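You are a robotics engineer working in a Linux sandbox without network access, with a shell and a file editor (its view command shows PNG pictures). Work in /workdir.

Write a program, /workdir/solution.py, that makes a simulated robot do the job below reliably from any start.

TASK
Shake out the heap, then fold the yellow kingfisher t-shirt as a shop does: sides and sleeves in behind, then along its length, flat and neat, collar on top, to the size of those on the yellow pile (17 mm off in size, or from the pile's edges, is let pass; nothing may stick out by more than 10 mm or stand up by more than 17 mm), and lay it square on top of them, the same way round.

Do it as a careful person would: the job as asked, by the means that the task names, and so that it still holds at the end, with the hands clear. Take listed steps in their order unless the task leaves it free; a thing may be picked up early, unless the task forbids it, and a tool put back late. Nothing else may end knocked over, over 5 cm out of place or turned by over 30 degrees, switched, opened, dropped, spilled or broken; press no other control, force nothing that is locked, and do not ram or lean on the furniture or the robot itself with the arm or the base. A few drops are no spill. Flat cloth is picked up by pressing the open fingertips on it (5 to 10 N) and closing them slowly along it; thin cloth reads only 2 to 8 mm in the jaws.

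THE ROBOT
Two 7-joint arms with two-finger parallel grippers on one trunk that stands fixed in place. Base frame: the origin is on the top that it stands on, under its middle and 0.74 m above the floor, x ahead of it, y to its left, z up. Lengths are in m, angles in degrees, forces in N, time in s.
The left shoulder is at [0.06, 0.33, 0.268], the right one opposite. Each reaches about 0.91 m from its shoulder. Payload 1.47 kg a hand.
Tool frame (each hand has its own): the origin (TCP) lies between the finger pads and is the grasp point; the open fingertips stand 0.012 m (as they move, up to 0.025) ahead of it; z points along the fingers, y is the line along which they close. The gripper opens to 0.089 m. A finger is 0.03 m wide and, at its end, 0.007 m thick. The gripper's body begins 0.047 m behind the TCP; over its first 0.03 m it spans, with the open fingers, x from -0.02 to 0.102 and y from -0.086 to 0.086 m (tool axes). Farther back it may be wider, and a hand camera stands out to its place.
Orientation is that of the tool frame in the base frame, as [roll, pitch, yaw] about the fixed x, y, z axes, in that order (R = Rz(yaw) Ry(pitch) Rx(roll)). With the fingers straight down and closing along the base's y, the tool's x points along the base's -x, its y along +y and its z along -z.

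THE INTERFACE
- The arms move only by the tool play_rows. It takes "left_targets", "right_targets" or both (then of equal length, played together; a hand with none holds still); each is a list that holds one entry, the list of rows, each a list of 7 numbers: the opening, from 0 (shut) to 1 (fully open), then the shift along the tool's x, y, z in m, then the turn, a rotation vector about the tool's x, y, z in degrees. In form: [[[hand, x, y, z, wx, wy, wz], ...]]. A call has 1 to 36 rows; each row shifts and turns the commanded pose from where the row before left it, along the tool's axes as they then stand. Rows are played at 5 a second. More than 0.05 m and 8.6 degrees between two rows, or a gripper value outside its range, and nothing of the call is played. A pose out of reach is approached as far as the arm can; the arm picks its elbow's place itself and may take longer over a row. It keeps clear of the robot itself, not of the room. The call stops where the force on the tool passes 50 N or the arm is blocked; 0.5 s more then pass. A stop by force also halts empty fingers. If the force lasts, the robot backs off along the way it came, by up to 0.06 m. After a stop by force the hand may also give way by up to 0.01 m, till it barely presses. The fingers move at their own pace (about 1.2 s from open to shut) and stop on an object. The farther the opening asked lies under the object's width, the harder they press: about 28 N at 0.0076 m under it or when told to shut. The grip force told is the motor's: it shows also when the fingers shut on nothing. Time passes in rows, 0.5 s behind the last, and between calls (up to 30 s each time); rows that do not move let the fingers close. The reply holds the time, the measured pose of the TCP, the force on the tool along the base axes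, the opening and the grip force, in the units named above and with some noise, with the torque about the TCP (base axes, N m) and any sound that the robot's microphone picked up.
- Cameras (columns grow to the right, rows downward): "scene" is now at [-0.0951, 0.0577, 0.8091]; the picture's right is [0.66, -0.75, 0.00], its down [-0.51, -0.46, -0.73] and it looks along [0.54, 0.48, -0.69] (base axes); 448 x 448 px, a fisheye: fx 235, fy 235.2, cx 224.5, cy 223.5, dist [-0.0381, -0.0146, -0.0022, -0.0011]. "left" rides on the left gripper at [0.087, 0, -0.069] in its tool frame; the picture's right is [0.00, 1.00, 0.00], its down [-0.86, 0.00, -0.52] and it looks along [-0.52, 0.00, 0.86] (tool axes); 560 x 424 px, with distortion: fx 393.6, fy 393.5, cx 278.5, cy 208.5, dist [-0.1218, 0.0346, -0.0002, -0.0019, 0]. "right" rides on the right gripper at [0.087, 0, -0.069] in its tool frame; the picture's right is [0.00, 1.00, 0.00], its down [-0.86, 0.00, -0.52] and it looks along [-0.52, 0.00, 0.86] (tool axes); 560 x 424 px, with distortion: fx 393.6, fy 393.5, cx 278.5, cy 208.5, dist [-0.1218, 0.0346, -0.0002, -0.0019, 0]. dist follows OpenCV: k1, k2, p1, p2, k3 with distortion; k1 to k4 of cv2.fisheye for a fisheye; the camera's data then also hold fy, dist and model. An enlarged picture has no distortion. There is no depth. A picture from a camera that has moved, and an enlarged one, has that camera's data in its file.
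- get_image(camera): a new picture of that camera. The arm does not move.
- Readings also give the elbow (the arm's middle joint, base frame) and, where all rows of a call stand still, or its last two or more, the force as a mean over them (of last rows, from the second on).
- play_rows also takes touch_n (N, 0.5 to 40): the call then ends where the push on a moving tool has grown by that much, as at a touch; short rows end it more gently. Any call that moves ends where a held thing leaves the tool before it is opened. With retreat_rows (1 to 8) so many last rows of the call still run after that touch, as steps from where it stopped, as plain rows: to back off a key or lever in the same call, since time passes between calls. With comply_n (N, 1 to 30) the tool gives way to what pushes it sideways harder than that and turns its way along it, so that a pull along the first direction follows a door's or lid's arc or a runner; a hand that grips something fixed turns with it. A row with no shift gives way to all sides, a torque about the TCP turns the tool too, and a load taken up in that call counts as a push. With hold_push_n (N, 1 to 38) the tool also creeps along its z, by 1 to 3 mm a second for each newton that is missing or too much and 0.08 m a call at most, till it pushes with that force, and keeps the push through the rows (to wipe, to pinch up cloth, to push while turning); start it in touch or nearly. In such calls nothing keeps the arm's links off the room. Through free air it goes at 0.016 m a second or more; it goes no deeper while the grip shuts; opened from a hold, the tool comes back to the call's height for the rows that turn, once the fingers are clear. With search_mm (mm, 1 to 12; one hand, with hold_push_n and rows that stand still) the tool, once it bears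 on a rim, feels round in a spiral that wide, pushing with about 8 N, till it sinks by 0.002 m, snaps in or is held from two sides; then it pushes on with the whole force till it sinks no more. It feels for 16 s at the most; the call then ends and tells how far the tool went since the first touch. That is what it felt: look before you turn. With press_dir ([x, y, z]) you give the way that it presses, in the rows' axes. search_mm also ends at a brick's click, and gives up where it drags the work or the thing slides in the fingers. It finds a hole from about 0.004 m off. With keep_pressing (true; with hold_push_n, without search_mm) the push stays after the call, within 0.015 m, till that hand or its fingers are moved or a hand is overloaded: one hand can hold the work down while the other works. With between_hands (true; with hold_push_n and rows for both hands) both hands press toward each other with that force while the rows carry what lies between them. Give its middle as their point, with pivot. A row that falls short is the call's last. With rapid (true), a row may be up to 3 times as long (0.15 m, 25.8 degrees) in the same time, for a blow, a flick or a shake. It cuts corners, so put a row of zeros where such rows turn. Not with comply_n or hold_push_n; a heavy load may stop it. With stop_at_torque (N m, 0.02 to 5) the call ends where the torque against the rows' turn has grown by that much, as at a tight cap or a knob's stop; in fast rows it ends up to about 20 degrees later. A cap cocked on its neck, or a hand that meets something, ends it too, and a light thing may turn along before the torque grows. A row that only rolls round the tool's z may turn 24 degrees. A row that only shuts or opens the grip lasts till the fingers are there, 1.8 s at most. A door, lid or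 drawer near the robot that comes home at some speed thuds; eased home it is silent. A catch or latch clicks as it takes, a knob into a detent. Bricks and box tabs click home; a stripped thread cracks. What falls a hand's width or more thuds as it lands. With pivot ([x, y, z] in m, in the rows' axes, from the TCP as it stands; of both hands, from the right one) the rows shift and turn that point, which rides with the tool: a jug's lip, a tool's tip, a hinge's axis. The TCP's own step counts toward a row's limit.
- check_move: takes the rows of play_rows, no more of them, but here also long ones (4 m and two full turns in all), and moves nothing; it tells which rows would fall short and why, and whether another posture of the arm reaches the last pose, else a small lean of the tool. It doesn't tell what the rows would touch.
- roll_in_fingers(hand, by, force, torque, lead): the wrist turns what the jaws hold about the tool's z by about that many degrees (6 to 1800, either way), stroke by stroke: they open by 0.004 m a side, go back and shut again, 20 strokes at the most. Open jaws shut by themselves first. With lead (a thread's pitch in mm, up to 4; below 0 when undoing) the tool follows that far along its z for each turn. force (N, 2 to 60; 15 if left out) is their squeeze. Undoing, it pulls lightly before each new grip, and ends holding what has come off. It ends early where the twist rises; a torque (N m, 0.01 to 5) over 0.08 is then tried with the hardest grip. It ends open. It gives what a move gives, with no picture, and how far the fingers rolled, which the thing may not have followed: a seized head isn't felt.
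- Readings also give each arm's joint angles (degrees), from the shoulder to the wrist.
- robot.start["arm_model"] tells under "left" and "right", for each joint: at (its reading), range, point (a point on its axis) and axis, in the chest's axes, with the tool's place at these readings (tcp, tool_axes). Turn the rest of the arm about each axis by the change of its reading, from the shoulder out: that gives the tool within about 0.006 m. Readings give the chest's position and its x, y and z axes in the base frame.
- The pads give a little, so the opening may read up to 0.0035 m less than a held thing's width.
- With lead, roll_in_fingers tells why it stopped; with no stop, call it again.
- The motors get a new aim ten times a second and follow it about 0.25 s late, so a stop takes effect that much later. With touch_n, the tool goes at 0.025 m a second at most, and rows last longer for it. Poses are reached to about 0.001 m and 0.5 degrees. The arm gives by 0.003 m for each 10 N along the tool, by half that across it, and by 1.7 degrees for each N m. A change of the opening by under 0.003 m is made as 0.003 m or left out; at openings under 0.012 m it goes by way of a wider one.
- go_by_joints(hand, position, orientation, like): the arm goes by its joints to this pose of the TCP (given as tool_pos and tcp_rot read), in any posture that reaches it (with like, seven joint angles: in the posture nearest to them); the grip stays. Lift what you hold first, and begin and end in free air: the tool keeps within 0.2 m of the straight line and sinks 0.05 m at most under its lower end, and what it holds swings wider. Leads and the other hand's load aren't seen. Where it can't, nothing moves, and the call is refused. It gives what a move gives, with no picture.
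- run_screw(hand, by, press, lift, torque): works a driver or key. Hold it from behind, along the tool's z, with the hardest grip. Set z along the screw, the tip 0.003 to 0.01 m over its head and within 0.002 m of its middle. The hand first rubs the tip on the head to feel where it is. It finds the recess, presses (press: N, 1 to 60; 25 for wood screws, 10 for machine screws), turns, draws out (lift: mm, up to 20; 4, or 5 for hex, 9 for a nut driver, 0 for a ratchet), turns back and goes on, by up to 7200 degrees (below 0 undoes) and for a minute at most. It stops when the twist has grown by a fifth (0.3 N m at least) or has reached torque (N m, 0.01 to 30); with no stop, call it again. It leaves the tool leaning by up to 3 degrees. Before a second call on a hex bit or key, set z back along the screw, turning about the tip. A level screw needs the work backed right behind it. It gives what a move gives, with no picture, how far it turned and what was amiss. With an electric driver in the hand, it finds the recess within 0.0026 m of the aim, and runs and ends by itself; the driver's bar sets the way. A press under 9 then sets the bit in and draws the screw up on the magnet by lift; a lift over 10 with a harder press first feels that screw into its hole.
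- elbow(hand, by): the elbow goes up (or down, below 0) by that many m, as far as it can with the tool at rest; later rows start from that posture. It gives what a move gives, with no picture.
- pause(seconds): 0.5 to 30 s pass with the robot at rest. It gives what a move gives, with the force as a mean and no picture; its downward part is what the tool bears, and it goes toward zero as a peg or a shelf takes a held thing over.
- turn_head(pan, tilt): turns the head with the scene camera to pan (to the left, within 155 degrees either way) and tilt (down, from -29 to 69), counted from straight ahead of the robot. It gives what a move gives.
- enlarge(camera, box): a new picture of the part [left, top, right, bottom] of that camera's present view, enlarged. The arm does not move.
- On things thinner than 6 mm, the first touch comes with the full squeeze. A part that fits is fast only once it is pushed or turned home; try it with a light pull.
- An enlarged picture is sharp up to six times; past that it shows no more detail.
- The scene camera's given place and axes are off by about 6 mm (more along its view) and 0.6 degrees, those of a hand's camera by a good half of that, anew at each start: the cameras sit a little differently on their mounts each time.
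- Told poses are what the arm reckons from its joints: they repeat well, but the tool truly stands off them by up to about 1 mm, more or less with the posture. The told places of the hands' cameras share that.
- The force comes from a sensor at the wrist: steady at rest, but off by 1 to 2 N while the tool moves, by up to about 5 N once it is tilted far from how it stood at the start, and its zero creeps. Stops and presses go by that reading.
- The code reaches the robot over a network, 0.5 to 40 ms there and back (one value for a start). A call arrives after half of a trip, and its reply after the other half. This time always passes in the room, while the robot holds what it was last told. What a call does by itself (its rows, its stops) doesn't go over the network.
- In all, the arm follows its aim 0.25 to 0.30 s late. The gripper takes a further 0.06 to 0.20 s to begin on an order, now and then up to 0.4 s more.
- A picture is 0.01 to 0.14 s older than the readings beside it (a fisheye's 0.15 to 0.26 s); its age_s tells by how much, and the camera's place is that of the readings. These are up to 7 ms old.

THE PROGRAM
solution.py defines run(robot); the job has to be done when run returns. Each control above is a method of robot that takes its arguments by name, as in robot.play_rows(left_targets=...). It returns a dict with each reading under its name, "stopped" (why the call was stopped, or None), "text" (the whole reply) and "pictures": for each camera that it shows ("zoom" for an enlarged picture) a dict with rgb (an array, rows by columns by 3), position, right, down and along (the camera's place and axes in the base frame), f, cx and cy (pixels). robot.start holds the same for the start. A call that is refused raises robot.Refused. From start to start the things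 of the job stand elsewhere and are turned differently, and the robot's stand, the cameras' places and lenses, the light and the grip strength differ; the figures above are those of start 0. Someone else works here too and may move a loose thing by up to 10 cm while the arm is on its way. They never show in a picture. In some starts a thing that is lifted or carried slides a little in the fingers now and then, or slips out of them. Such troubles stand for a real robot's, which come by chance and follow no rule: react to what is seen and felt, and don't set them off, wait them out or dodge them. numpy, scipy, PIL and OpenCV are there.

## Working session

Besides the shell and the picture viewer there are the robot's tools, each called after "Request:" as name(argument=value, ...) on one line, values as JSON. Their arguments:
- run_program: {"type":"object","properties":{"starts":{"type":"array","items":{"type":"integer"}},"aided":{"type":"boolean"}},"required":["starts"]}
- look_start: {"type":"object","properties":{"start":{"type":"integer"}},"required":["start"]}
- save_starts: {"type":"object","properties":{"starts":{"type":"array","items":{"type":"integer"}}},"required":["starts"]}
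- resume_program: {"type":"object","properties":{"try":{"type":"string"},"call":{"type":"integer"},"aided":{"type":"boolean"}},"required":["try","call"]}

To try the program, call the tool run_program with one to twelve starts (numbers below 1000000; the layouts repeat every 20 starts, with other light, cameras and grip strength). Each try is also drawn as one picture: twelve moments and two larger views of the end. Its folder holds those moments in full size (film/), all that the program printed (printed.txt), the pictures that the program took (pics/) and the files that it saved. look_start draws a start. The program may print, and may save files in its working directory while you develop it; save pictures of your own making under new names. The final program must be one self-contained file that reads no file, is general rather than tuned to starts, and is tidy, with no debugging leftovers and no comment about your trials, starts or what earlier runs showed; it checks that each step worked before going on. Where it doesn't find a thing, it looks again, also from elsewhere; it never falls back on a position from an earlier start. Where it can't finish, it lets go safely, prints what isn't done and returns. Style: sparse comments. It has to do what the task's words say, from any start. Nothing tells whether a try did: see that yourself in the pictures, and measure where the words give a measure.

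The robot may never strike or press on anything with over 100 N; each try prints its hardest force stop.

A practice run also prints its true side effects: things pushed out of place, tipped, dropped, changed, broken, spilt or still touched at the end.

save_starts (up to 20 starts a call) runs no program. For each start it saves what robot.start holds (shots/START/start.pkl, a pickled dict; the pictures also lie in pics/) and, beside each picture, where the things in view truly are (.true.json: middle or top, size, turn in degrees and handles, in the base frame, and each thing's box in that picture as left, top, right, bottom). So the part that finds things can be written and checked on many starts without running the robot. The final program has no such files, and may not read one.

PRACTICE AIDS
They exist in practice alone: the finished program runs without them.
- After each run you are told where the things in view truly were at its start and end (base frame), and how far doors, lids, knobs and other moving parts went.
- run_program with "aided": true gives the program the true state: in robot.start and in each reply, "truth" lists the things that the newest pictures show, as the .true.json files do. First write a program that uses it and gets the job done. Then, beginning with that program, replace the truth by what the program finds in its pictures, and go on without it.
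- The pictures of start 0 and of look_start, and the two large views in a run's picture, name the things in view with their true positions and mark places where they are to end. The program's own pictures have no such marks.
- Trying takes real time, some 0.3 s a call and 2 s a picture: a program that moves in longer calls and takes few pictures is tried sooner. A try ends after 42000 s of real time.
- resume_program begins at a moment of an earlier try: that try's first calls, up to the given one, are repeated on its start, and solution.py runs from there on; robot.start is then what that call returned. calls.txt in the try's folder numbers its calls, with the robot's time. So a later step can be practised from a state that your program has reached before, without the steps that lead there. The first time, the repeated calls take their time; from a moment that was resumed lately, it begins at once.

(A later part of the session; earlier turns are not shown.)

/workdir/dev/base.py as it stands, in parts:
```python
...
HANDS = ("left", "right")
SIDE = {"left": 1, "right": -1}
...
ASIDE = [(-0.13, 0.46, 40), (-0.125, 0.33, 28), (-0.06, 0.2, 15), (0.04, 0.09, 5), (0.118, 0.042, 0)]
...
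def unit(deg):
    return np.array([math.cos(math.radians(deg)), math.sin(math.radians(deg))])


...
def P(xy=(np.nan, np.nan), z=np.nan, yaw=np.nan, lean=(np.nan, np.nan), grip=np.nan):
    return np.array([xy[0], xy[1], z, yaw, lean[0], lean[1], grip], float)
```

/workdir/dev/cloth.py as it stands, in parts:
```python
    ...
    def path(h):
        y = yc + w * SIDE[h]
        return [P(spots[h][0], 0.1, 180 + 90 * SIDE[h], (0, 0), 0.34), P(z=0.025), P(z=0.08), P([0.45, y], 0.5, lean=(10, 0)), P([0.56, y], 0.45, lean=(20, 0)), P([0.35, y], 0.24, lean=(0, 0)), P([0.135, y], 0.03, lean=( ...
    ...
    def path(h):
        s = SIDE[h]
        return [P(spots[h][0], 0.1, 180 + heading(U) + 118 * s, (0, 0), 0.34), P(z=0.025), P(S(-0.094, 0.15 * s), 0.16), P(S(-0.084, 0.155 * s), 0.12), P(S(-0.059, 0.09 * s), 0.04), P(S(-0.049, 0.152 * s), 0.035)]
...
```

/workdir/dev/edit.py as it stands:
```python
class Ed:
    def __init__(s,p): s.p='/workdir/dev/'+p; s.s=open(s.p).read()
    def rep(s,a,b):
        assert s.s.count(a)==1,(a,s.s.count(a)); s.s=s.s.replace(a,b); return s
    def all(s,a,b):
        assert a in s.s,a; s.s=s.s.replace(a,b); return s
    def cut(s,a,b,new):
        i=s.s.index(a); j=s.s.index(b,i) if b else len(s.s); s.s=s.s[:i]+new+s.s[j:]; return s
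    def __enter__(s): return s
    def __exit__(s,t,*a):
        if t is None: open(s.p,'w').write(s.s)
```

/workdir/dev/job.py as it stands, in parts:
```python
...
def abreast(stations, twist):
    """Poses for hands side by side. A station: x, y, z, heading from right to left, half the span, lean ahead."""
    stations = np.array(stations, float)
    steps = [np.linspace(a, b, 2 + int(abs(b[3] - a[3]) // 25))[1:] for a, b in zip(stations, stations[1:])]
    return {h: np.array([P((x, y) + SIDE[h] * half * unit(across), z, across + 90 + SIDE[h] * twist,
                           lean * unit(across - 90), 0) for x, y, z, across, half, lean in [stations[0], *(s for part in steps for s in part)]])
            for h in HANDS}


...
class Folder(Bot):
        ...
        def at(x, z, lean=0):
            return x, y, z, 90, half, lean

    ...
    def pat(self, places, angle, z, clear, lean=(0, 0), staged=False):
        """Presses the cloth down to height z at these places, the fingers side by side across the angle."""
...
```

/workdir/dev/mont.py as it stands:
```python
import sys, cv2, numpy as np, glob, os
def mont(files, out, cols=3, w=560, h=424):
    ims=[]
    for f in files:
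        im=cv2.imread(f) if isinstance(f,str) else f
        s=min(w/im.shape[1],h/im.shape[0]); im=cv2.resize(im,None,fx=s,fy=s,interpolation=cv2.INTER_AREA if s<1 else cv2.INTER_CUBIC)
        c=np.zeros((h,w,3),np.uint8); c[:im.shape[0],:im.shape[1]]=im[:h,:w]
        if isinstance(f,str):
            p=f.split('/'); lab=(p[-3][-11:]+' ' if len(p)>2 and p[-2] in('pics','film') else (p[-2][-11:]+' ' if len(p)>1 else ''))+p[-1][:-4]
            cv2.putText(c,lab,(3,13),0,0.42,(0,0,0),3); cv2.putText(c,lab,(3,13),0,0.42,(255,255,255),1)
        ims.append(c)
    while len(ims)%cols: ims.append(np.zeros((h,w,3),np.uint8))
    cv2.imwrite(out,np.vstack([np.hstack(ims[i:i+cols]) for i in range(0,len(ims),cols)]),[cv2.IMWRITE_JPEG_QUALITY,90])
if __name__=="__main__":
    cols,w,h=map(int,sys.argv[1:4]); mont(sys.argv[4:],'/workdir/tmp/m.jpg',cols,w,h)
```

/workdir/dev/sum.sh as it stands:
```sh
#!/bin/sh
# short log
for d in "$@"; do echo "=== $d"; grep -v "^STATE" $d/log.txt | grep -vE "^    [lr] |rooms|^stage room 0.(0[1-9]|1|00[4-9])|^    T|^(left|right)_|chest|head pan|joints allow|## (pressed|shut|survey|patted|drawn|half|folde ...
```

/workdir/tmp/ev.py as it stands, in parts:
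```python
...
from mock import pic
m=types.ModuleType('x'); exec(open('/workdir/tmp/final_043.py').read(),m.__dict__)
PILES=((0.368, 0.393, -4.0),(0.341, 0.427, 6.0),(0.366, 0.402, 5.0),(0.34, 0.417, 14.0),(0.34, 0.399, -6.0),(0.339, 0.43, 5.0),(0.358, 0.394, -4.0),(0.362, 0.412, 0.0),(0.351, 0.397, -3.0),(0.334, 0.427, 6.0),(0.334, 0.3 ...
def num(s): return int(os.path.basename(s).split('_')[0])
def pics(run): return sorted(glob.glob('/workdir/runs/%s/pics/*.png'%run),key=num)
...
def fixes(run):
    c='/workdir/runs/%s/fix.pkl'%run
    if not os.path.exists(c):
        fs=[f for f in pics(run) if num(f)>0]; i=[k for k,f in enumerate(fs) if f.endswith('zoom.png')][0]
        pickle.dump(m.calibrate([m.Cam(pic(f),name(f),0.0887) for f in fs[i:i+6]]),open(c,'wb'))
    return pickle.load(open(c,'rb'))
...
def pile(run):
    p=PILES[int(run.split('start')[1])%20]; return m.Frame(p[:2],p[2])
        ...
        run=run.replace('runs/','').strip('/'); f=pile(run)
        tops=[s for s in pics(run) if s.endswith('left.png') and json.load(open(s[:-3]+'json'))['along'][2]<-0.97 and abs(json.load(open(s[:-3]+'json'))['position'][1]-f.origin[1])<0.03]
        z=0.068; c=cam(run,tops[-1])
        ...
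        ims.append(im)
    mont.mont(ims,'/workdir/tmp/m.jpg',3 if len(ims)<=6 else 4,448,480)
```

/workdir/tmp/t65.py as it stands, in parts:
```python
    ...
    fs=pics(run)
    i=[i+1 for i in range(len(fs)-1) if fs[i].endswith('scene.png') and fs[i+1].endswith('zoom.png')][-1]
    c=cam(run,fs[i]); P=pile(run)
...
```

```bash
cd /workdir && dev/sum.sh runs/054_start723; grep -A2 -E "## (pressed|shut|raised|still)" runs/054_start723/log.txt | cut -c1-130 | head -30; python3 - <<'EOF'
import sys; sys.path.insert(0,'/workdir/tmp')
from ev import *
ims=[]
for f in pics('054_start723'):
    if f.endswith('left.png') or f.endswith('zoom.png'):
        im=cv2.imread(f); im=cv2.resize(im,(560,424)) if 'zoom' in f else im; cv2.putText(im,str(num(f)),(4,24),0,0.8,(0,0,255),2); ims.append(im)
print(len(ims))
mont.mont(ims[-15:],'/workdir/tmp/m.jpg',5,392,297)
EOF
```

```text
=== runs/054_start723
pile [0.3395 0.4162] 14.1 [0.2198 0.1805 0.043 ]
package [ 0.3548 -0.0198] -2.6 0.1802 0.218
bulge 0.0029 0.066 -0.0874 right
hem behind tips 0.009994712929135341 line 0.045994712929135345
## raised t=285.1 
under [(0.7962693798449613), (0.0)]
UPSET in stack the fingers did not catch the lower half
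## upset t=288.2 
pile [0.34   0.4157] 14.2 [0.22   0.1805 0.043 ]
package [ 0.3535 -0.0181] -0.7 0.1842 0.2245
bulge 0.0027 0.033 -0.0903 right
hem behind tips 0.016497123361883442 line 0.062497123361883455
## raised t=325.3 
under [(0.07181796634273524), (0.0008714596949891067)]
lay turned by 0.6682501573350965
REPORT pile [0.34, 0.417, 0.043] 104.0 corners [[95.0, -82.0], [100.0, 86.0], [-108.0, 80.0], [-63.0, -85.0]] neck [-108.   18.] own [[-60.0, -23.0], [-85.0, 11.0], [29.0, -43.0], [54.0, -48.0]] top 0.104 centre [13. -1.] 0.068
REPORT pile [0.34, 0.417, 0.043] 104.0 corners [[110.0, -81.0], [100.0, 90.0], [-109.0, 81.0], [-64.0, -95.0]] neck [-107.   16.] own [[-64.0, -27.0], [-84.0, 10.0], [30.0, -42.0], [53.0, -47.0]] top 0.09 centre [14. -2.] 0.066
over [0.0027 0.007  0.0025 0.004 ] 0.028187635517478448
FAULTS []
## pressed t=281.7 real=32 
    l [0.2695, 0.0591, 0.0293] [249.0, 9.0, -4.0] F [-0.8, 0.8, 4.6] op 0.0468 0.9 elb 0.0921 
    r [0.2616, -0.0911, 0.0294] [105.0, 10.0, 3.0] F [0.1, -0.9, 3.2] op 0.048 0.8 elb 0.068 
--
## shut t=284.0 real=74 
    l [0.2903, 0.0494, 0.0322] [249.0, 11.0, -4.0] F [-3.4, 1.5, 13.8] op 0.0072 17.2 elb 0.097 [71.7, 1.6, -23.0, 158.7, -28.2, 1
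    r [0.2839, -0.0823, 0.0318] [105.0, 12.0, 3.0] F [-3.8, -1.6, 17.2] op 0.0036 28.1 elb 0.0829 [24.0, -3.0, 21.4, 164.0, -32.0,
--
## raised t=285.1 real=93 
    l [0.3056, 0.0536, 0.0812] [251.0, 12.0, -11.0] F [0.0, 0.3, 0.1] op 0.0063 15.3 elb 0.0821 
    r [0.2985, -0.0895, 0.0806] [104.0, 12.0, 9.0] F [-0.1, -0.1, -0.3] op 0.0033 27.8 elb 0.032 
--
## pressed t=321.4 real=177 
    l [0.2752, 0.0598, 0.0286] [251.0, 7.0, -2.0] F [-0.1, -0.3, 3.1] op 0.0573 0.6 elb 0.0929 
    r [0.2733, -0.0938, 0.0291] [107.0, 7.0, 2.0] F [0.2, -0.1, 2.3] op 0.0579 0.7 elb 0.0762 
--
## shut t=323.8 real=220 
    l [0.3002, 0.0492, 0.0321] [251.0, 11.0, -4.0] F [-3.3, 0.5, 13.9] op 0.0075 18.8 elb 0.099 [75.1, 2.7, -27.2, 157.6, -26.3, 9
    r [0.299, -0.0841, 0.0318] [107.0, 11.0, 4.0] F [-4.2, -2.2, 17.3] op 0.0063 15.2 elb 0.092 [27.8, -1.5, 14.8, 162.6, -32.5, 8
--
## raised t=325.3 real=244 
    l [0.3141, 0.0543, 0.0774] [253.0, 12.0, -10.0] F [-0.4, -0.3, 0.1] op 0.0063 16.1 elb 0.0852 
    r [0.3123, -0.0888, 0.0786] [105.0, 12.0, 10.0] F [0.0, 0.0, -0.1] op 0.0039 28.3 elb 0.0442 
26
```

View /workdir/tmp/m.jpg

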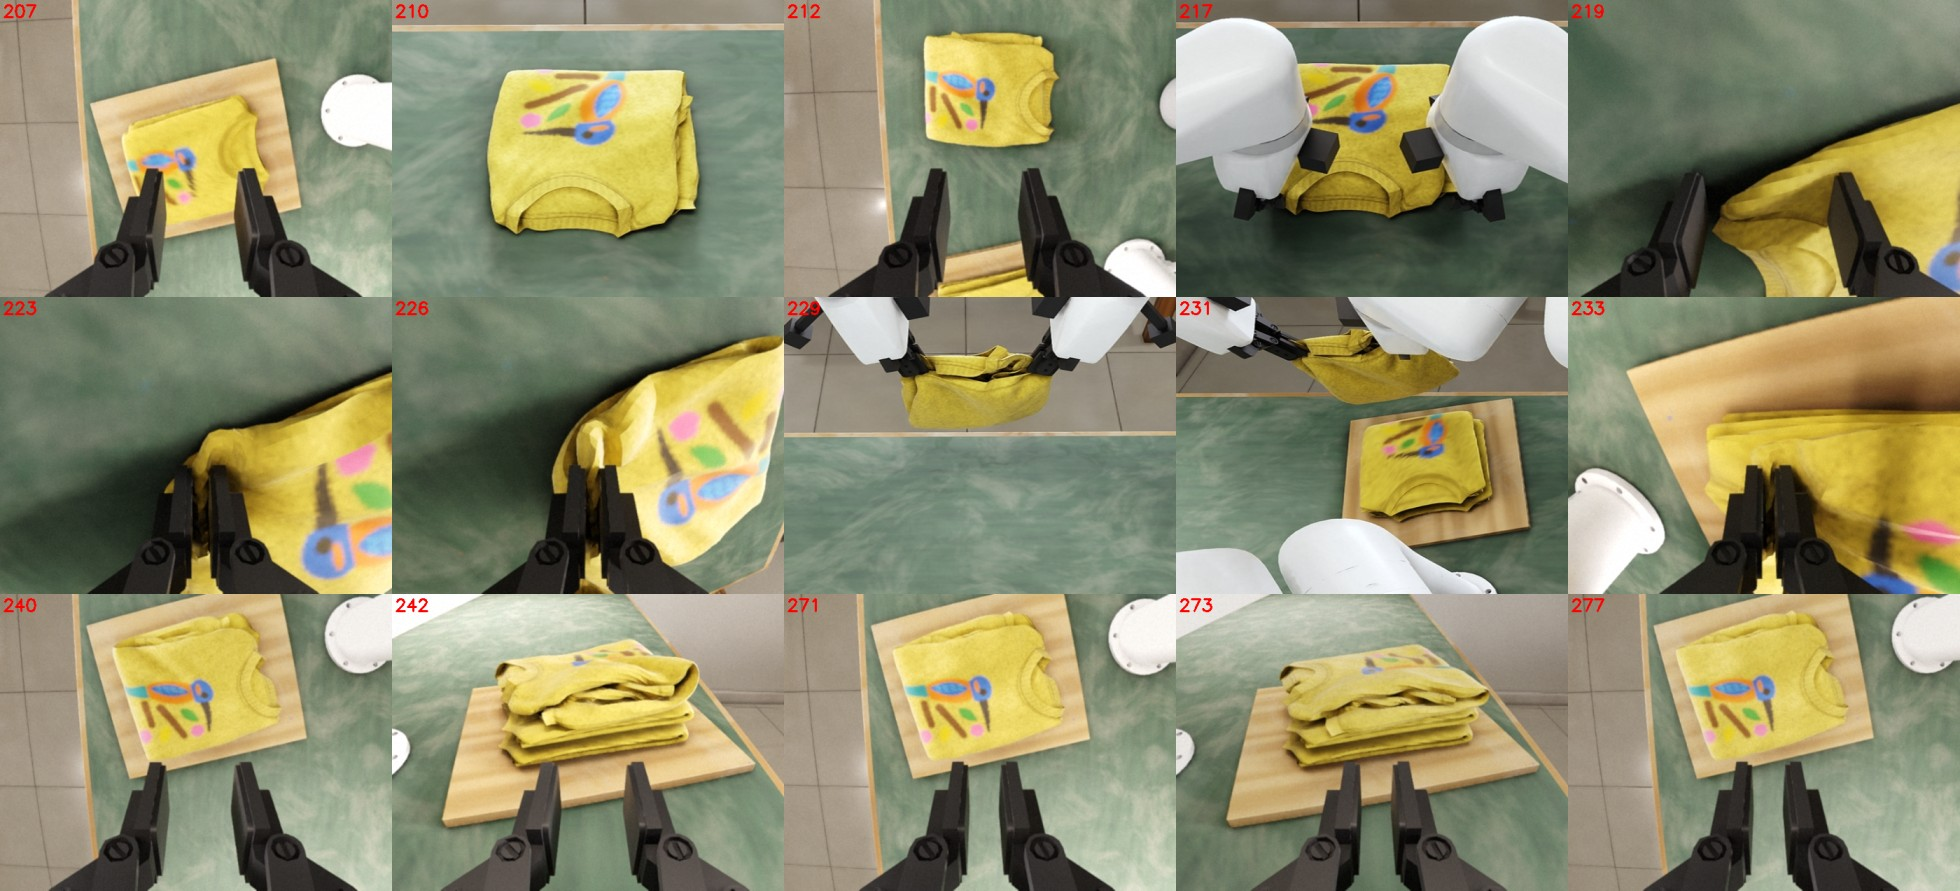

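```bash
cd /workdir; python3 dev/strip.py && wc -l solution.py && grep -nE "log\(|show\(|DBG|dbg|truth|MODEL|open\(|print\(" solution.py; awk 'length>140' solution.py | wc -l; sed -n 1,60p solution.py; grep -n "#" solution.py
```

```text
1254 lines; longest 148
1253 solution.py
184:    grey = np.log(rgb.mean(2) + 8)
1253:        print("Not done:", fault)
5
"""Folds the heaped yellow t-shirt and lays it on the yellow pile.

The shirt is shaken out by its cuffs, hung by its hem and laid face down. Its sides are folded in to the
pile's width, its shoulders are folded back onto the hem, and both hands carry it to the pile.
"""
import collections
import contextlib
import copy
import itertools
import math
import numpy as np
import cv2
from scipy import ndimage
from scipy.optimize import least_squares
from scipy.spatial import cKDTree
from scipy.spatial.transform import Rotation as Rot

HANDS = ("left", "right")
SIDE = {"left": 1, "right": -1}
SHOULDER = {"left": np.array([0.06, 0.33]), "right": np.array([0.06, -0.33])}
WALL_X = -0.115
TIP = 0.025
FULL = 0.0887
EYE = np.array([0.087, 0, -0.069])
EYE_AXES = np.array([[0, 1, 0], [-0.856, 0, -0.517], [-0.517, 0, 0.856]])
DOWN = np.diag([-1.0, 1.0, -1.0])
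HEM_HALF = 0.158
OTHER = {"left": "right", "right": "left"}
JAW = 0.03
MIDDLE_Y = -0.012
CUFF_SLACK, HEM_SLACK = 0.004, -0.002
NARROWER = np.array([0.006, 0.011])
SKEW, SLEW = 18, 1.8
THIN, LAYERED, HEAPED, FOLDED, DEEPER = (3, 3), (4, 10), (8, 12), (10, 12), (7.5, 12)
RETRIES, ROUNDS = 8, 16
BOARD_RIM = 0.052
LOOKOUTS = [(0.35, 0.41), (0.35, 0.65), (0.38, -0.2), (0.36, 0.1)]
OUTWARD = [(0.26, 0.47, -20), (0.25, 0.38, -20), (0.38, 0.26, -10), (0.53, 0.19, 0), (0.49, 0.12, 0), (0.45, 0.04, 0)]
INWARD = [(0.58, 0.42, 10), (0.58, 0.3, 10), (0.4, 0.2, -10), (0.23, 0.2, -28), (0.25, 0.04, -25)]
ASIDE = [(-0.13, 0.46, 40), (-0.125, 0.33, 28), (-0.06, 0.2, 15), (0.04, 0.09, 5), (0.118, 0.042, 0)]
SLEEVE_PATS = [(0.099, 0.022), (0.134, 0.022), (0.169, 0.022), (0.119, 0.067), (0.154, 0.067), (0.189, 0.067), (0.139, 0.112), (0.174, 0.112)]
UP, YAW = np.eye(7)[2:4]


class Upset(Exception):
    """A step did not go as it should have."""


class Unreachable(Upset):
    """No posture of the arms suits a move."""


class Hitch(Upset):
    """An upset that may have left the shirt as it was."""


class Stopped(Hitch):
    """A move ended early."""


467:    # Balls that stand for the shoulder's side lobe, the upper arm, the forearm, the hand and its camera.
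839:        # Cloth wedges under the tips as they meet, a tilted finger digs in, and near its base an arm hardly gives.
972:        # The left cuff needs room for a finger between itself and the board.
1043:        # The folds spread when they are pressed flat, most where the sleeves lie.
1057:            # The sleeve is curled under: it goes over as it lies, held by its rolled edge.
1110:        # The shirt swings toward the hand with the deeper bite; that hand has to stop short by as much.
1169:        # The hands work so close together that both cameras have to face outward.
```

```bash
cd /workdir && sed -n '/def tuck_in/,$p' solution.py; cat dev/strip.py
```

```text
    def tuck_in(self):
        """Pushes back what pokes out of the folded shirt's sides; gives the shirt's axes and length."""
        for allowed in (0.0045, 0.0045, 0.0045, 0.009):
            outline = self.survey(0.01)
            f, length, width = folded_shirt(self.cam, hull(outline), 0.01)
            if max(abs(length - self.pile.length - 0.004), abs(width - self.pile.width)) > 0.02 or abs(f.angle) > 45:
                raise Upset("the shirt is not folded like those on the pile")
            out, u, v, h = max((*bulge(f.of(outline), s), h) for h, s in SIDE.items())
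            if out < allowed:
                return f, length
            push = ((out + 0.02, 0.12), (out + 0.02, 0.015), (out + 0.02, 0.004), (0.009, 0.004), (0.001, 0.007), (0.001, 0.007),
                    (0.02, 0.007), (0.02, 0.12))
            poses = np.array([tip_pose(f.at(u, v + SIDE[h] * off), z, f.angle + 180) for off, z in push])
            self.go({h: poses + YAW * self.stage({h: poses})[h]})
        raise Upset("something sticks out of the folded shirt")

    def stack(self):
        """Takes all layers beside the collar and lays the shirt on the pile."""
        self.find_pile()
        f, length = self.tuck_in()
        bite, tilts = (0.046, DEEPER) if self.missed else (0.036, FOLDED)
        hang = np.clip(self.lower_half, length - 0.023, length - 0.007) - bite
        half, top = self.pile.width / 2 - 0.023, self.pile.top + 0.007
        spots = {h: (f.at(length / 2 - hang, s * half), f.angle - SKEW * s, bite + 0.011) for h, s in SIDE.items()}

        def lay(h, g, z, slopes, past=0.0):
            """The fold touches down a little past its place and is drawn back to it."""
            poses = [shoulder_pose(h, (*g.at(length / 2 + past, SIDE[h] * half), top + hang + 0.035), g.angle, 1, slopes)]
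            for t in np.arange(13) / 12:
                back, up = np.abs(unit(90 - 90 * t)) ** 1.2
                tip = (*g.at(length / 2 + past * (1 - t) - hang * back, SIDE[h] * half), z + 0.007 + (hang - 0.012) * up)
                poses.append(shoulder_pose(h, tip, g.angle, 1 - t, slopes))
            return poses

        def onto_pile(twist):
            """Makes up for the shirt's slewing as it lands, which grows with the twist that it hangs in."""
            turn = np.clip(0.28 * twist, -5, 3)
            g = Frame(self.pile.frame.at(0, -0.0011 * turn), self.pile.frame.angle - SLEW - turn)
            return g, {"left": lay("left", g, top, (110, 0), 0.006),
                       "right": lay("right", g, top, (78, np.interp(g.angle, (-12, 7), (-8, -28))), 0.004)}

        def away(g):
            return {h: g.angle + 180 - SKEW * s for h, s in SIDE.items()}

        here = {h: lay(h, f, 0, (80, 0)) for h in HANDS}
        lift = {h: here[h][-2::-2] for h in HANDS}
        pile, down = onto_pile(0)
        # The hands work so close together that both cameras have to face outward.
        turns = self.pinch(spots, {h: lift[h] + down[h][1::3] + drawn_off(down[h][-1], away(pile)[h])[4:] for h in HANDS}, tilts, (180,))
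        self.carry({h: lift[h][:2] for h in HANDS}, turns)
        under = [cloth_share(self.look(h), [(*f.at(length / 2 - hang + u, s * v), 0.003) for u in (-0.02, 0.01) for v in (0.05, 0.08)])
                 for h, s in SIDE.items()]
        if max(under) > 0.25:
            self.missed += 1
            self.carry({h: here[h][-3:] for h in HANDS}, turns)
            self.release(away(f))
            raise (Hitch if self.missed < 3 else Upset)("the fingers did not catch the lower half")
        self.carry({h: lift[h][2:] for h in HANDS}, turns)
        sheet = [(*f.at(length / 2, v), z) for v in (-0.12, 0.12) for z in (0.07, 0.32)]
        cam = self.zoom(sheet + [(*f.at(-length / 2, v), 0) for v in (-0.13, 0.13)])
        hanging = blobs(self.loose_cloth(cam, 0.1))
        if not hanging or blobs(self.loose_cloth(cam, 0) & ~filled(hull(cam.on_plane(cam.project(sheet))[:, :2]), 0.01), 0.001):
            raise Upset("the fingers did not catch all layers")
        pile, down = onto_pile(math.degrees(edge_line(f.of(hanging[0])[:, ::-1], -1, -0.06, 0.06)[0]))
        self.carry({h: down[h][:1] * 3 for h in HANDS}, turns, 0.03)
        if self.pile.has_moved(self.zoom([(*pile.at(u, v), z) for u in (-0.15, 0.15) for v in (-0.13, 0.13) for z in (0, 0.15)])):
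            raise Hitch("the pile was moved")
        self.carry(down, turns, 0.03)
        self.stacked = True
        self.release(away(pile))

    def smooth(self):
        """Pats the shirt flat on the pile, as deep as a first press shows that it gives."""
        pile, z = self.pile.frame, self.pile.top + 0.026
        self.go({"left": P(pile.at(0.03, 0.1), 0.25, lean=(0, 0)), "right": P((0.4, 0.05), 0.25, lean=(0, 0))})
        self.park(["right"])
        poses = [tip_pose(pile.at(0.03, 0), z + up, pile.angle + 180, gap=0.014) for up in (0.12, 0.04)]
        turn = self.stage({"left": poses})["left"]
        self.go({"left": poses[1] + YAW * turn})
        rest = self.force("left")[2]
        while self.force("left")[2] < rest + 4 and z > self.pile.top + 0.006:
            z -= 0.002
            self.go({"left": tip_pose(pile.at(0.03, 0), z, pile.angle + 180 + turn, gap=0.014)})
        self.go({"left": poses[1] + YAW * turn})
        rows = ((0.092, (0, 0.035, -0.035, 0.07, -0.07), 0), (0.055, (0.07, 0.025, -0.025, -0.07), 0), (0.018, (-0.07, -0.025, 0.025, 0.07), 0),
                (-0.02, (0.07, 0.025, -0.025, -0.07), -5), (-0.057, (-0.07, -0.035, 0.035, 0.07), -12), (-0.088, (0.07, 0.042, -0.042, -0.07), -15))
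        for u, vs, lean in rows:
            self.pat({"left": [pile.at(u, v) for v in vs]}, {"left": pile.angle}, z + 0.002 - lean * 0.0002, z + 0.04, (lean, 0), lean == 0)

    def faults(self):
        """What keeps the shirt from lying square on the pile, as seen from above."""
        f, length, width, top = self.pile
        cam = self.look_down(f.origin)
        self.park()
        found = [o for o in blobs(cloth_mask(cam, top + 0.02), 0.01) if np.linalg.norm(o.mean(0) - f.origin) < 0.1]
        if not found or blobs(self.loose_cloth(self.look("scene"), 0.005)):
            return ["the shirt does not lie on the pile"]
        uv = f.of(found[0])
        over = np.r_[uv.max(0), -uv.min(0)] - np.array([length, width] * 2) / 2
        return ["the shirt is not square with the pile's edges"] * int(np.abs(over).max() > 0.017)

    def fold_and_stack(self):
        """After a hitch that left the shirt as it was, that step is done again; after other upsets, all of them."""
        steps = [self.spread, self.press_sleeves, lambda: self.fold_side(-1), lambda: self.fold_side(1), self.fold_up, self.stack]
        step = upsets = 0
        while not self.stacked:
            try:
                steps[step]()
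                step, self.shunned = step + 1, []
            except (Upset, self.robot.Refused) as why:
                upsets += 1
                if upsets > RETRIES:
                    raise
                before = self.outline
                self.let_go()
                if not (isinstance(why, Hitch) and step and same_shape(before, self.survey())):
                    step = 0


def run(robot):
    folder = Folder(robot)
    try:
        folder.tune_cameras()
        folder.find_pile()
        folder.fold_and_stack()
        folder.smooth()
        faults = folder.faults()
    except (Upset, robot.Refused) as why:
        folder.let_go()
        faults = [f"the shirt is {'not smoothed' if folder.stacked else 'not folded onto the pile'}: {why}"]
    for fault in faults:
        print("Not done:", fault)
import re,ast,sys
D='/workdir/dev/'
src={n:open(D+n+'.py').read() for n in ('base','arm','stage','see','job','final')}
i=src['base'].index('class Bot:'); k=src['base'].index('def P(')
head,bot,pose=src['base'][:i],src['base'][i:k],src['base'][k:]
doc='''"""Folds the heaped yellow t-shirt and lays it on the yellow pile.

The shirt is shaken out by its cuffs, hung by its hem and laid face down. Its sides are folded in to the
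pile's width, its shoulders are folded back onto the hem, and both hands carry it to the pile.
"""
'''
s=doc+'\n\n\n'.join(p.strip('\n') for p in (head,src['see'],src['arm'],src['stage'],pose,bot,src['job'],src['final']))+'\n'
out=[]
for l in s.split('\n'):
    t=l.strip()
    if t.endswith('#DBG') or re.match(r'(log|show|dbg_look)\(',t) or re.match(r'for h in \w+: dbg_look',t): continue
    out.append(re.sub(r'; (log|show|dbg_look)\(.*$','',l))
s='\n'.join(out)
s=s.replace('self.last.get("arm_model", MODEL)','self.last["arm_model"]')
s=s.replace('except self.robot.Refused as why:','except self.robot.Refused:')
tree=ast.parse(s)
names=[n.id for n in ast.walk(tree) if isinstance(n,ast.Name) and isinstance(n.ctx,ast.Load)]+[n.attr for n in ast.walk(tree) if isinstance(n,ast.Attribute) and isinstance(n.ctx,ast.Load)]
for n in ast.walk(tree):
    if isinstance(n,(ast.FunctionDef,ast.ClassDef)) and n.name not in names and n.name not in('run','__init__'): print('unused def',n.name)
    if isinstance(n,ast.Name) and isinstance(n.ctx,ast.Store) and n.id not in names and n.id!='_': print('unused name',n.id)
    if isinstance(n,ast.FunctionDef):
        loads={x.id for x in ast.walk(n) if isinstance(x,ast.Name) and isinstance(x.ctx,ast.Load)}
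        for x in ast.walk(n):
            if isinstance(x,ast.Name) and isinstance(x.ctx,ast.Store) and x.id not in loads and x.id!='_': print('unused local',n.name,x.id)
            if isinstance(x,ast.arg) and x.arg not in loads and x.arg!='self': print('unused arg',n.name,x.arg)
for w in ('log(','show(','dbg','DBG','truth','MODEL','NAMES','dump('):
    for l in s.split('\n'):
        if w in l and 'np.log(' not in l: print('LEFT',l)
print(len(s.split('\n')),'lines; longest',max(map(len,s.split('\n'))))
open(sys.argv[1] if len(sys.argv)>1 else '/workdir/solution.py','w').write(s)
```

```bash
cd /workdir && awk 'length>138 {print FILENAME": "NR": "$0}' solution.py; python3 - <<'EOF'
import sys; sys.path.insert(0,'/workdir/dev')
from edit import Ed
with Ed('base.py') as e:
    e.rep('''HEM_HALF = 0.158
OTHER = {"left": "right", "right": "left"}
''','''UP, YAW = np.eye(7)[2:4]

HEM_HALF = 0.158
''')
    e.rep('''SIDE = {"left": 1, "right": -1}
''','''SIDE = {"left": 1, "right": -1}
OTHER = {"left": "right", "right": "left"}
''')
    e.rep('''(0.189, 0.067), (0.139, 0.112), (0.174, 0.112)]
UP, YAW = np.eye(7)[2:4]
''','''(0.189, 0.067),
               (0.139, 0.112), (0.174, 0.112)]
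''')
    e.rep('''OUTWARD = [''','''# Ways to lay the hanging shirt down: x (y for ASIDE), z and lean of the hands.
OUTWARD = [''')
with Ed('job.py') as e:
    e.rep('''        rows = ((0.092, (0, 0.035, -0.035, 0.07, -0.07), 0), (0.055, (0.07, 0.025, -0.025, -0.07), 0), (0.018, (-0.07, -0.025, 0.025, 0.07), 0),
                (-0.02, (0.07, 0.025, -0.025, -0.07), -5), (-0.057, (-0.07, -0.035, 0.035, 0.07), -12), (-0.088, (0.07, 0.042, -0.042, -0.07), -15))
        for u, vs, lean in rows:
            self.pat({"left": [pile.at(u, v) for v in vs]}, {"left": pile.angle}, z + 0.002 - lean * 0.0002, z + 0.04, (lean, 0), lean == 0)
''','''        rows = ((0.092, (0, 0.035, -0.035, 0.07, -0.07), 0), (0.055, (0.07, 0.025, -0.025, -0.07), 0),
                (0.018, (-0.07, -0.025, 0.025, 0.07), 0), (-0.02, (0.07, 0.025, -0.025, -0.07), -5),
                (-0.057, (-0.07, -0.035, 0.035, 0.07), -12), (-0.088, (0.07, 0.042, -0.042, -0.07), -15))
        for u, vs, lean in rows:
            places = {"left": [pile.at(u, v) for v in vs]}
            self.pat(places, {"left": pile.angle}, z + 0.002 - lean * 0.0002, z + 0.04, (lean, 0), staged=lean == 0)
''')
    e.rep('''    return {h: np.array([P((x, y) + SIDE[h] * half * unit(across), z, across + 90 + SIDE[h] * twist,
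                           lean * unit(across - 90), 0) for x, y, z, across, half, lean in [stations[0], *(s for part in steps for s in part)]])
            for h in HANDS}''','''    return {h: np.array([P((x, y) + SIDE[h] * half * unit(across), z, across + 90 + SIDE[h] * twist, lean * unit(across - 90), 0)
                         for x, y, z, across, half, lean in np.vstack([stations[:1], *steps])]) for h in HANDS}''')
EOF
python3 dev/strip.py && python3 - <<'EOF'
import types,numpy as np
a=types.ModuleType('a'); exec(open('/workdir/solution.py').read(),a.__dict__)
b=types.ModuleType('b'); exec(open('/workdir/tmp/final_049.py').read(),b.__dict__)
for st in ([(0.4,0,0.5,90,0.2,0)],[(0.3,0.1,0.1,20,0.1,0),(0.4,0,0.5,90,0.2,10),(0.2,0,0.1,90,0.2,-20)]):
    print([np.abs(a.abreast(st,90)[h]-b.abreast(st,90)[h]).max() for h in a.HANDS])
EOF
cp solution.py tmp/final_055.py; cp dev/job.py tmp/job_055.py
```

```text
solution.py: 41: SLEEVE_PATS = [(0.099, 0.022), (0.134, 0.022), (0.169, 0.022), (0.119, 0.067), (0.154, 0.067), (0.189, 0.067), (0.139, 0.112), (0.174, 0.112)]
solution.py: 556:     score = np.minimum(rooms.min(0), 0.03) + 0.5 * (np.minimum(rooms, 0.04).sum(0) + np.minimum(links, 0.065)) - a[4][:, None] - b[4][None]
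solution.py: 722:                            lean * unit(across - 90), 0) for x, y, z, across, half, lean in [stations[0], *(s for part in steps for s in part)]])
solution.py: 979:         self.carry(abreast([(0.45, MIDDLE_Y, z, 90, half, 10) for z in (0.58, 0.58, 0.5, 0.58, 0.5, 0.5, 0.5)], 90), turns, 0.13, rapid=True)
solution.py: 1206:         rows = ((0.092, (0, 0.035, -0.035, 0.07, -0.07), 0), (0.055, (0.07, 0.025, -0.025, -0.07), 0), (0.018, (-0.07, -0.025, 0.025, 0.07), 0),
solution.py: 1207:                 (-0.02, (0.07, 0.025, -0.025, -0.07), -5), (-0.057, (-0.07, -0.035, 0.035, 0.07), -12), (-0.088, (0.07, 0.042, -0.042, -0.07), -15))
solution.py: 1209:             self.pat({"left": [pile.at(u, v) for v in vs]}, {"left": pile.angle}, z + 0.002 - lean * 0.0002, z + 0.04, (lean, 0), lean == 0)
1258 lines; longest 141
[np.float64(0.0), np.float64(0.0)]
[np.float64(0.0), np.float64(0.0)]
```

Request:
run_program(starts=[829,830,831,833,835,836])

```text
start 829: the program ran to its end; ended at 401 s after 199 calls; force stops 0; side effects: none; picture: runs/055_start829/film.png
truly, at the start (base frame, m): yellow kingfisher t-shirt middle [0.299, 0.087, 0.032], its own corners (two of the hem, then the upper outer ends) [[0.295, 0.166, 0.001], [0.304, 0.094, 0.001], [0.201, 0.038, 0.001], [0.376, 0.142, 0.001]], the middle of its top edge [0.277, 0.003, 0.005], 20% lying open; folded yellow t-shirt middle [0.334, 0.427, 0.043], turned 96.0 degrees; folded yellow t-shirt middle [0.322, 0.418, 0.022], turned 93.0 degrees; shirt ware board middle [0.329, 0.422, 0.006], turned 95.0 degrees
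truly, at the end (base frame, m): yellow kingfisher t-shirt middle [0.351, 0.431, 0.065], its own corners (two of the hem, then the upper outer ends) [[0.273, 0.398, 0.057], [0.264, 0.442, 0.062], [0.375, 0.414, 0.068], [0.302, 0.475, 0.073]], the middle of its top edge [0.226, 0.427, 0.055], 27% lying open; folded yellow t-shirt middle [0.334, 0.427, 0.043], turned 96.0 degrees; folded yellow t-shirt middle [0.322, 0.418, 0.022], turned 93.0 degrees; shirt ware board middle [0.329, 0.422, 0.006], turned 95.0 degrees

start 830: the program ran to its end; ended at 392 s after 194 calls; force stops 0; side effects: none; picture: runs/055_start830/film.png
truly, at the start (base frame, m): yellow kingfisher t-shirt middle [0.299, 0.087, 0.032], its own corners (two of the hem, then the upper outer ends) [[0.295, 0.166, 0.001], [0.304, 0.094, 0.001], [0.201, 0.038, 0.001], [0.376, 0.142, 0.001]], the middle of its top edge [0.277, 0.003, 0.005], 20% lying open; folded yellow t-shirt middle [0.334, 0.391, 0.043], turned 84.0 degrees; folded yellow t-shirt middle [0.324, 0.394, 0.022], turned 82.0 degrees; shirt ware board middle [0.328, 0.387, 0.006], turned 83.0 degrees
truly, at the end (base frame, m): yellow kingfisher t-shirt middle [0.352, 0.389, 0.065], its own corners (two of the hem, then the upper outer ends) [[0.255, 0.394, 0.06], [0.248, 0.436, 0.065], [0.363, 0.344, 0.068], [0.342, 0.452, 0.071]], the middle of its top edge [0.232, 0.405, 0.055], 27% lying open; folded yellow t-shirt middle [0.334, 0.392, 0.043], turned 84.0 degrees; folded yellow t-shirt middle [0.324, 0.394, 0.022], turned 82.0 degrees; shirt ware board middle [0.328, 0.387, 0.006], turned 83.0 degrees

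start 831: the program ran to its end; ended at 357 s after 182 calls; force stops 0; side effects: none; picture: runs/055_start831/film.png
truly, at the start (base frame, m): yellow kingfisher t-shirt middle [0.281, 0.093, 0.032], its own corners (two of the hem, then the upper outer ends) [[0.285, 0.014, 0.001], [0.276, 0.086, 0.001], [0.379, 0.142, 0.001], [0.204, 0.038, 0.001]], the middle of its top edge [0.303, 0.177, 0.005], 21% lying open; folded yellow t-shirt middle [0.334, 0.404, 0.043], turned 89.0 degrees; folded yellow t-shirt middle [0.324, 0.402, 0.022], turned 87.0 degrees; shirt ware board middle [0.329, 0.4, 0.006], turned 88.0 degrees
truly, at the end (base frame, m): yellow kingfisher t-shirt middle [0.35, 0.406, 0.064], its own corners (two of the hem, then the upper outer ends) [[0.275, 0.411, 0.06], [0.251, 0.44, 0.064], [0.352, 0.375, 0.062], [0.361, 0.443, 0.069]], the middle of its top edge [0.227, 0.406, 0.055], 28% lying open; folded yellow t-shirt middle [0.334, 0.404, 0.043], turned 89.0 degrees; folded yellow t-shirt middle [0.324, 0.402, 0.022], turned 87.0 degrees; shirt ware board middle [0.329, 0.4, 0.006], turned 88.0 degrees

start 833: the program ran to its end; ended at 385 s after 193 calls; force stops 0; side effects: none; picture: runs/055_start833/film.png
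truly, at the start (base frame, m): yellow kingfisher t-shirt middle [0.299, 0.087, 0.032], its own corners (two of the hem, then the upper outer ends) [[0.295, 0.166, 0.001], [0.304, 0.094, 0.001], [0.201, 0.038, 0.001], [0.376, 0.142, 0.001]], the middle of its top edge [0.277, 0.003, 0.005], 20% lying open; folded yellow t-shirt middle [0.338, 0.424, 0.043], turned 94.0 degrees; folded yellow t-shirt middle [0.326, 0.417, 0.022], turned 91.0 degrees; shirt ware board middle [0.333, 0.419, 0.006], turned 93.0 degrees
truly, at the end (base frame, m): yellow kingfisher t-shirt middle [0.364, 0.441, 0.068], its own corners (two of the hem, then the upper outer ends) [[0.345, 0.402, 0.063], [0.273, 0.448, 0.062], [0.382, 0.404, 0.08], [0.364, 0.473, 0.079]], the middle of its top edge [0.234, 0.432, 0.055], 27% lying open; folded yellow t-shirt middle [0.338, 0.424, 0.043], turned 94.0 degrees; folded yellow t-shirt middle [0.326, 0.417, 0.022], turned 91.0 degrees; shirt ware board middle [0.333, 0.419, 0.006], turned 93.0 degrees
Not done: the shirt is not square with the pile's edges

start 835: the program ran to its end; ended at 390 s after 195 calls; force stops 0; side effects: none; picture: runs/055_start835/film.png
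truly, at the start (base frame, m): yellow kingfisher t-shirt middle [0.299, 0.087, 0.032], its own corners (two of the hem, then the upper outer ends) [[0.295, 0.166, 0.001], [0.304, 0.094, 0.001], [0.201, 0.038, 0.001], [0.376, 0.142, 0.001]], the middle of its top edge [0.277, 0.003, 0.005], 20% lying open; folded yellow t-shirt middle [0.354, 0.395, 0.043], turned 95.0 degrees; folded yellow t-shirt middle [0.342, 0.387, 0.022], turned 93.0 degrees; shirt ware board middle [0.35, 0.39, 0.006], turned 94.0 degrees
truly, at the end (base frame, m): yellow kingfisher t-shirt middle [0.374, 0.398, 0.065], its own corners (two of the hem, then the upper outer ends) [[0.293, 0.38, 0.057], [0.265, 0.424, 0.058], [0.415, 0.367, 0.063], [0.334, 0.425, 0.069]], the middle of its top edge [0.251, 0.397, 0.055], 27% lying open; folded yellow t-shirt middle [0.354, 0.395, 0.043], turned 95.0 degrees; folded yellow t-shirt middle [0.342, 0.387, 0.022], turned 93.0 degrees; shirt ware board middle [0.35, 0.39, 0.006], turned 94.0 degrees

start 836: the program ran to its end; ended at 361 s after 176 calls; force stops 0; side effects: none; picture: runs/055_start836/film.png
truly, at the start (base frame, m): yellow kingfisher t-shirt middle [0.281, 0.093, 0.032], its own corners (two of the hem, then the upper outer ends) [[0.285, 0.014, 0.001], [0.276, 0.086, 0.001], [0.379, 0.142, 0.001], [0.204, 0.038, 0.001]], the middle of its top edge [0.303, 0.177, 0.005], 21% lying open; folded yellow t-shirt middle [0.35, 0.413, 0.043], turned 83.0 degrees; folded yellow t-shirt middle [0.34, 0.417, 0.022], turned 81.0 degrees; shirt ware board middle [0.344, 0.409, 0.006], turned 82.0 degrees
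truly, at the end (base frame, m): yellow kingfisher t-shirt middle [0.357, 0.416, 0.065], its own corners (two of the hem, then the upper outer ends) [[0.271, 0.411, 0.061], [0.266, 0.449, 0.066], [0.373, 0.365, 0.063], [0.337, 0.48, 0.068]], the middle of its top edge [0.242, 0.435, 0.055], 26% lying open; folded yellow t-shirt middle [0.35, 0.413, 0.043], turned 83.0 degrees; folded yellow t-shirt middle [0.34, 0.417, 0.022], turned 81.0 degrees; shirt ware board middle [0.344, 0.409, 0.006], turned 82.0 degrees
```

```bash
cd /workdir; python3 tmp/ev.py runs/055_*
```

```text
055_start829 pic 230 u -119  118 v  -88   97 W 185 L 236 [173, 177, 182, 182, 174] 
055_start830 pic 224 u -111  115 v  -92   92 W 184 L 226 [171, 176, 180, 180, 180] 
055_start831 pic 211 u -117  113 v  -94   99 W 192 L 230 [178, 182, 188, 192, 187] 
055_start833 pic 224 u -109  115 v  -90  111 W 200 L 224 [180, 187, 190, 197, 105] Not done: the shirt is not square with the pile's edges
055_start835 pic 226 u -110  120 v  -93   91 W 184 L 230 [174, 179, 179, 178, 176] 
055_start836 pic 205 u -116  108 v  -87   95 W 182 L 224 [174, 176, 179, 179, 171] 
```

View /workdir/tmp/m.jpg

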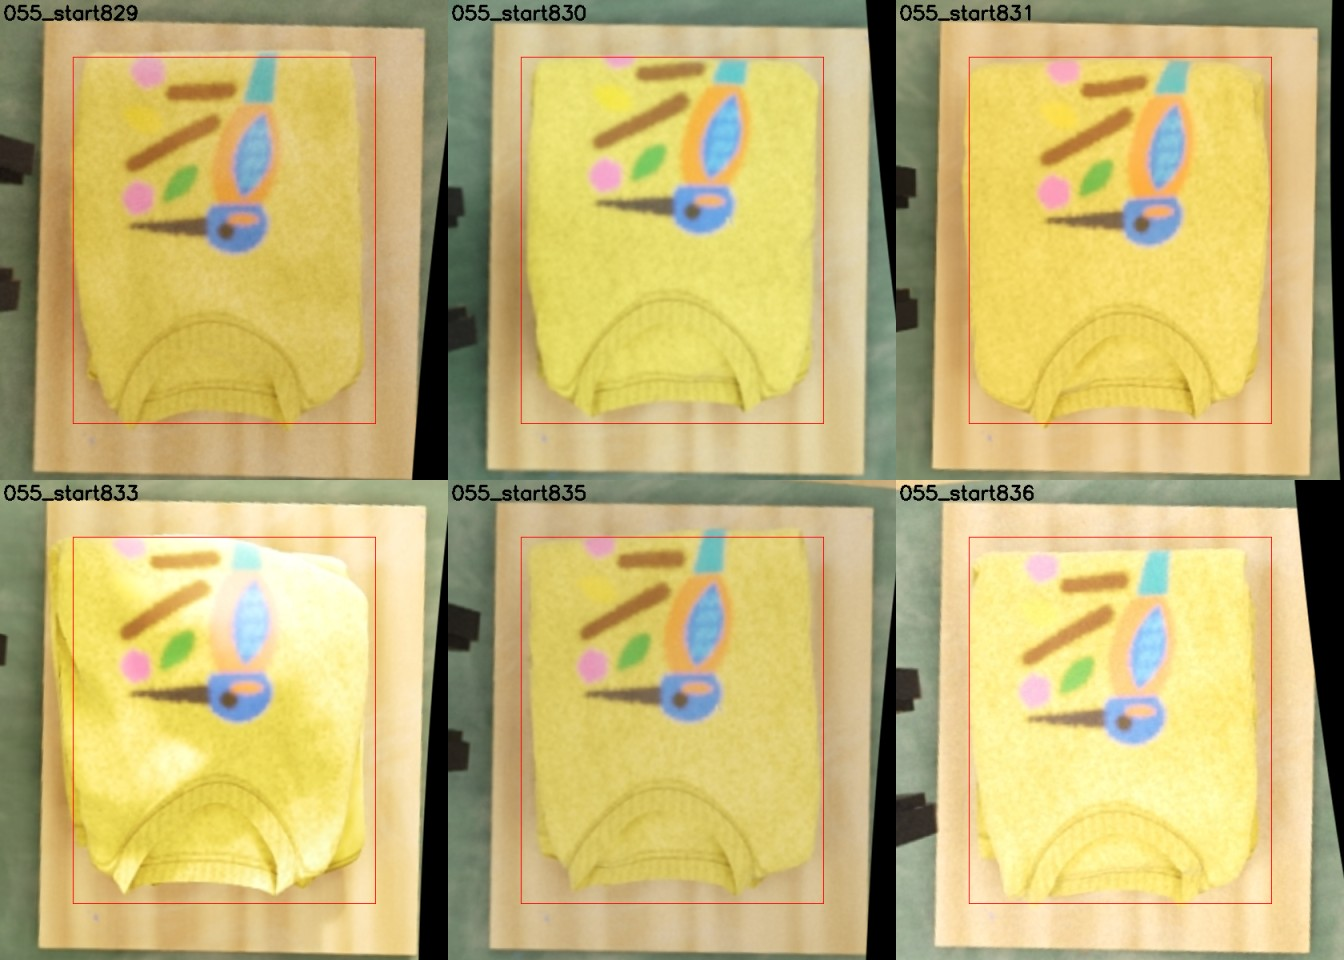

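```bash
cd /workdir && python3 - <<'EOF'
import sys; sys.path.insert(0,'/workdir/tmp')
from ev import *
ims=[]
for f in pics('055_start833'):
    if not f.endswith('scene.png'):
        im=cv2.imread(f); im=cv2.resize(im,(560,560)); cv2.putText(im,os.path.basename(f),(4,24),0,0.8,(0,0,255),2); ims.append(im)
ims=ims[-13:]; del ims[4:6]
mont.mont(ims,'/workdir/tmp/m.jpg',4,480,480)
EOF
tail -52 runs/055_start833/calls.txt | head -24 | tr '\n' ';'; ls runs/055_start833/film
```

```text
142 283.3 s play_rows;143 285.1 s go_by_joints;144 287.9 s go_by_joints;145 287.9 s get_image;146 289.2 s go_by_joints;147 289.2 s get_image;148 291.8 s go_by_joints;149 291.8 s get_image;150 292.1 s enlarge;151 296.2 s go_by_joints;152 299.6 s go_by_joints;153 300.7 s play_rows;154 300.7 s enlarge;155 302.1 s play_rows;156 304.4 s play_rows;157 305.6 s play_rows;158 306.7 s play_rows;159 307.8 s play_rows;160 307.8 s get_image;161 307.8 s get_image;162 310.5 s play_rows;163 310.5 s enlarge;164 314.5 s play_rows;165 314.5 s enlarge;00_0s.png
01_22s.png
02_46s.png
03_69s.png
04_91s.png
05_118s.png
06_155s.png
07_191s.png
08_237s.png
09_269s.png
10_326s.png
11_385s.png
```

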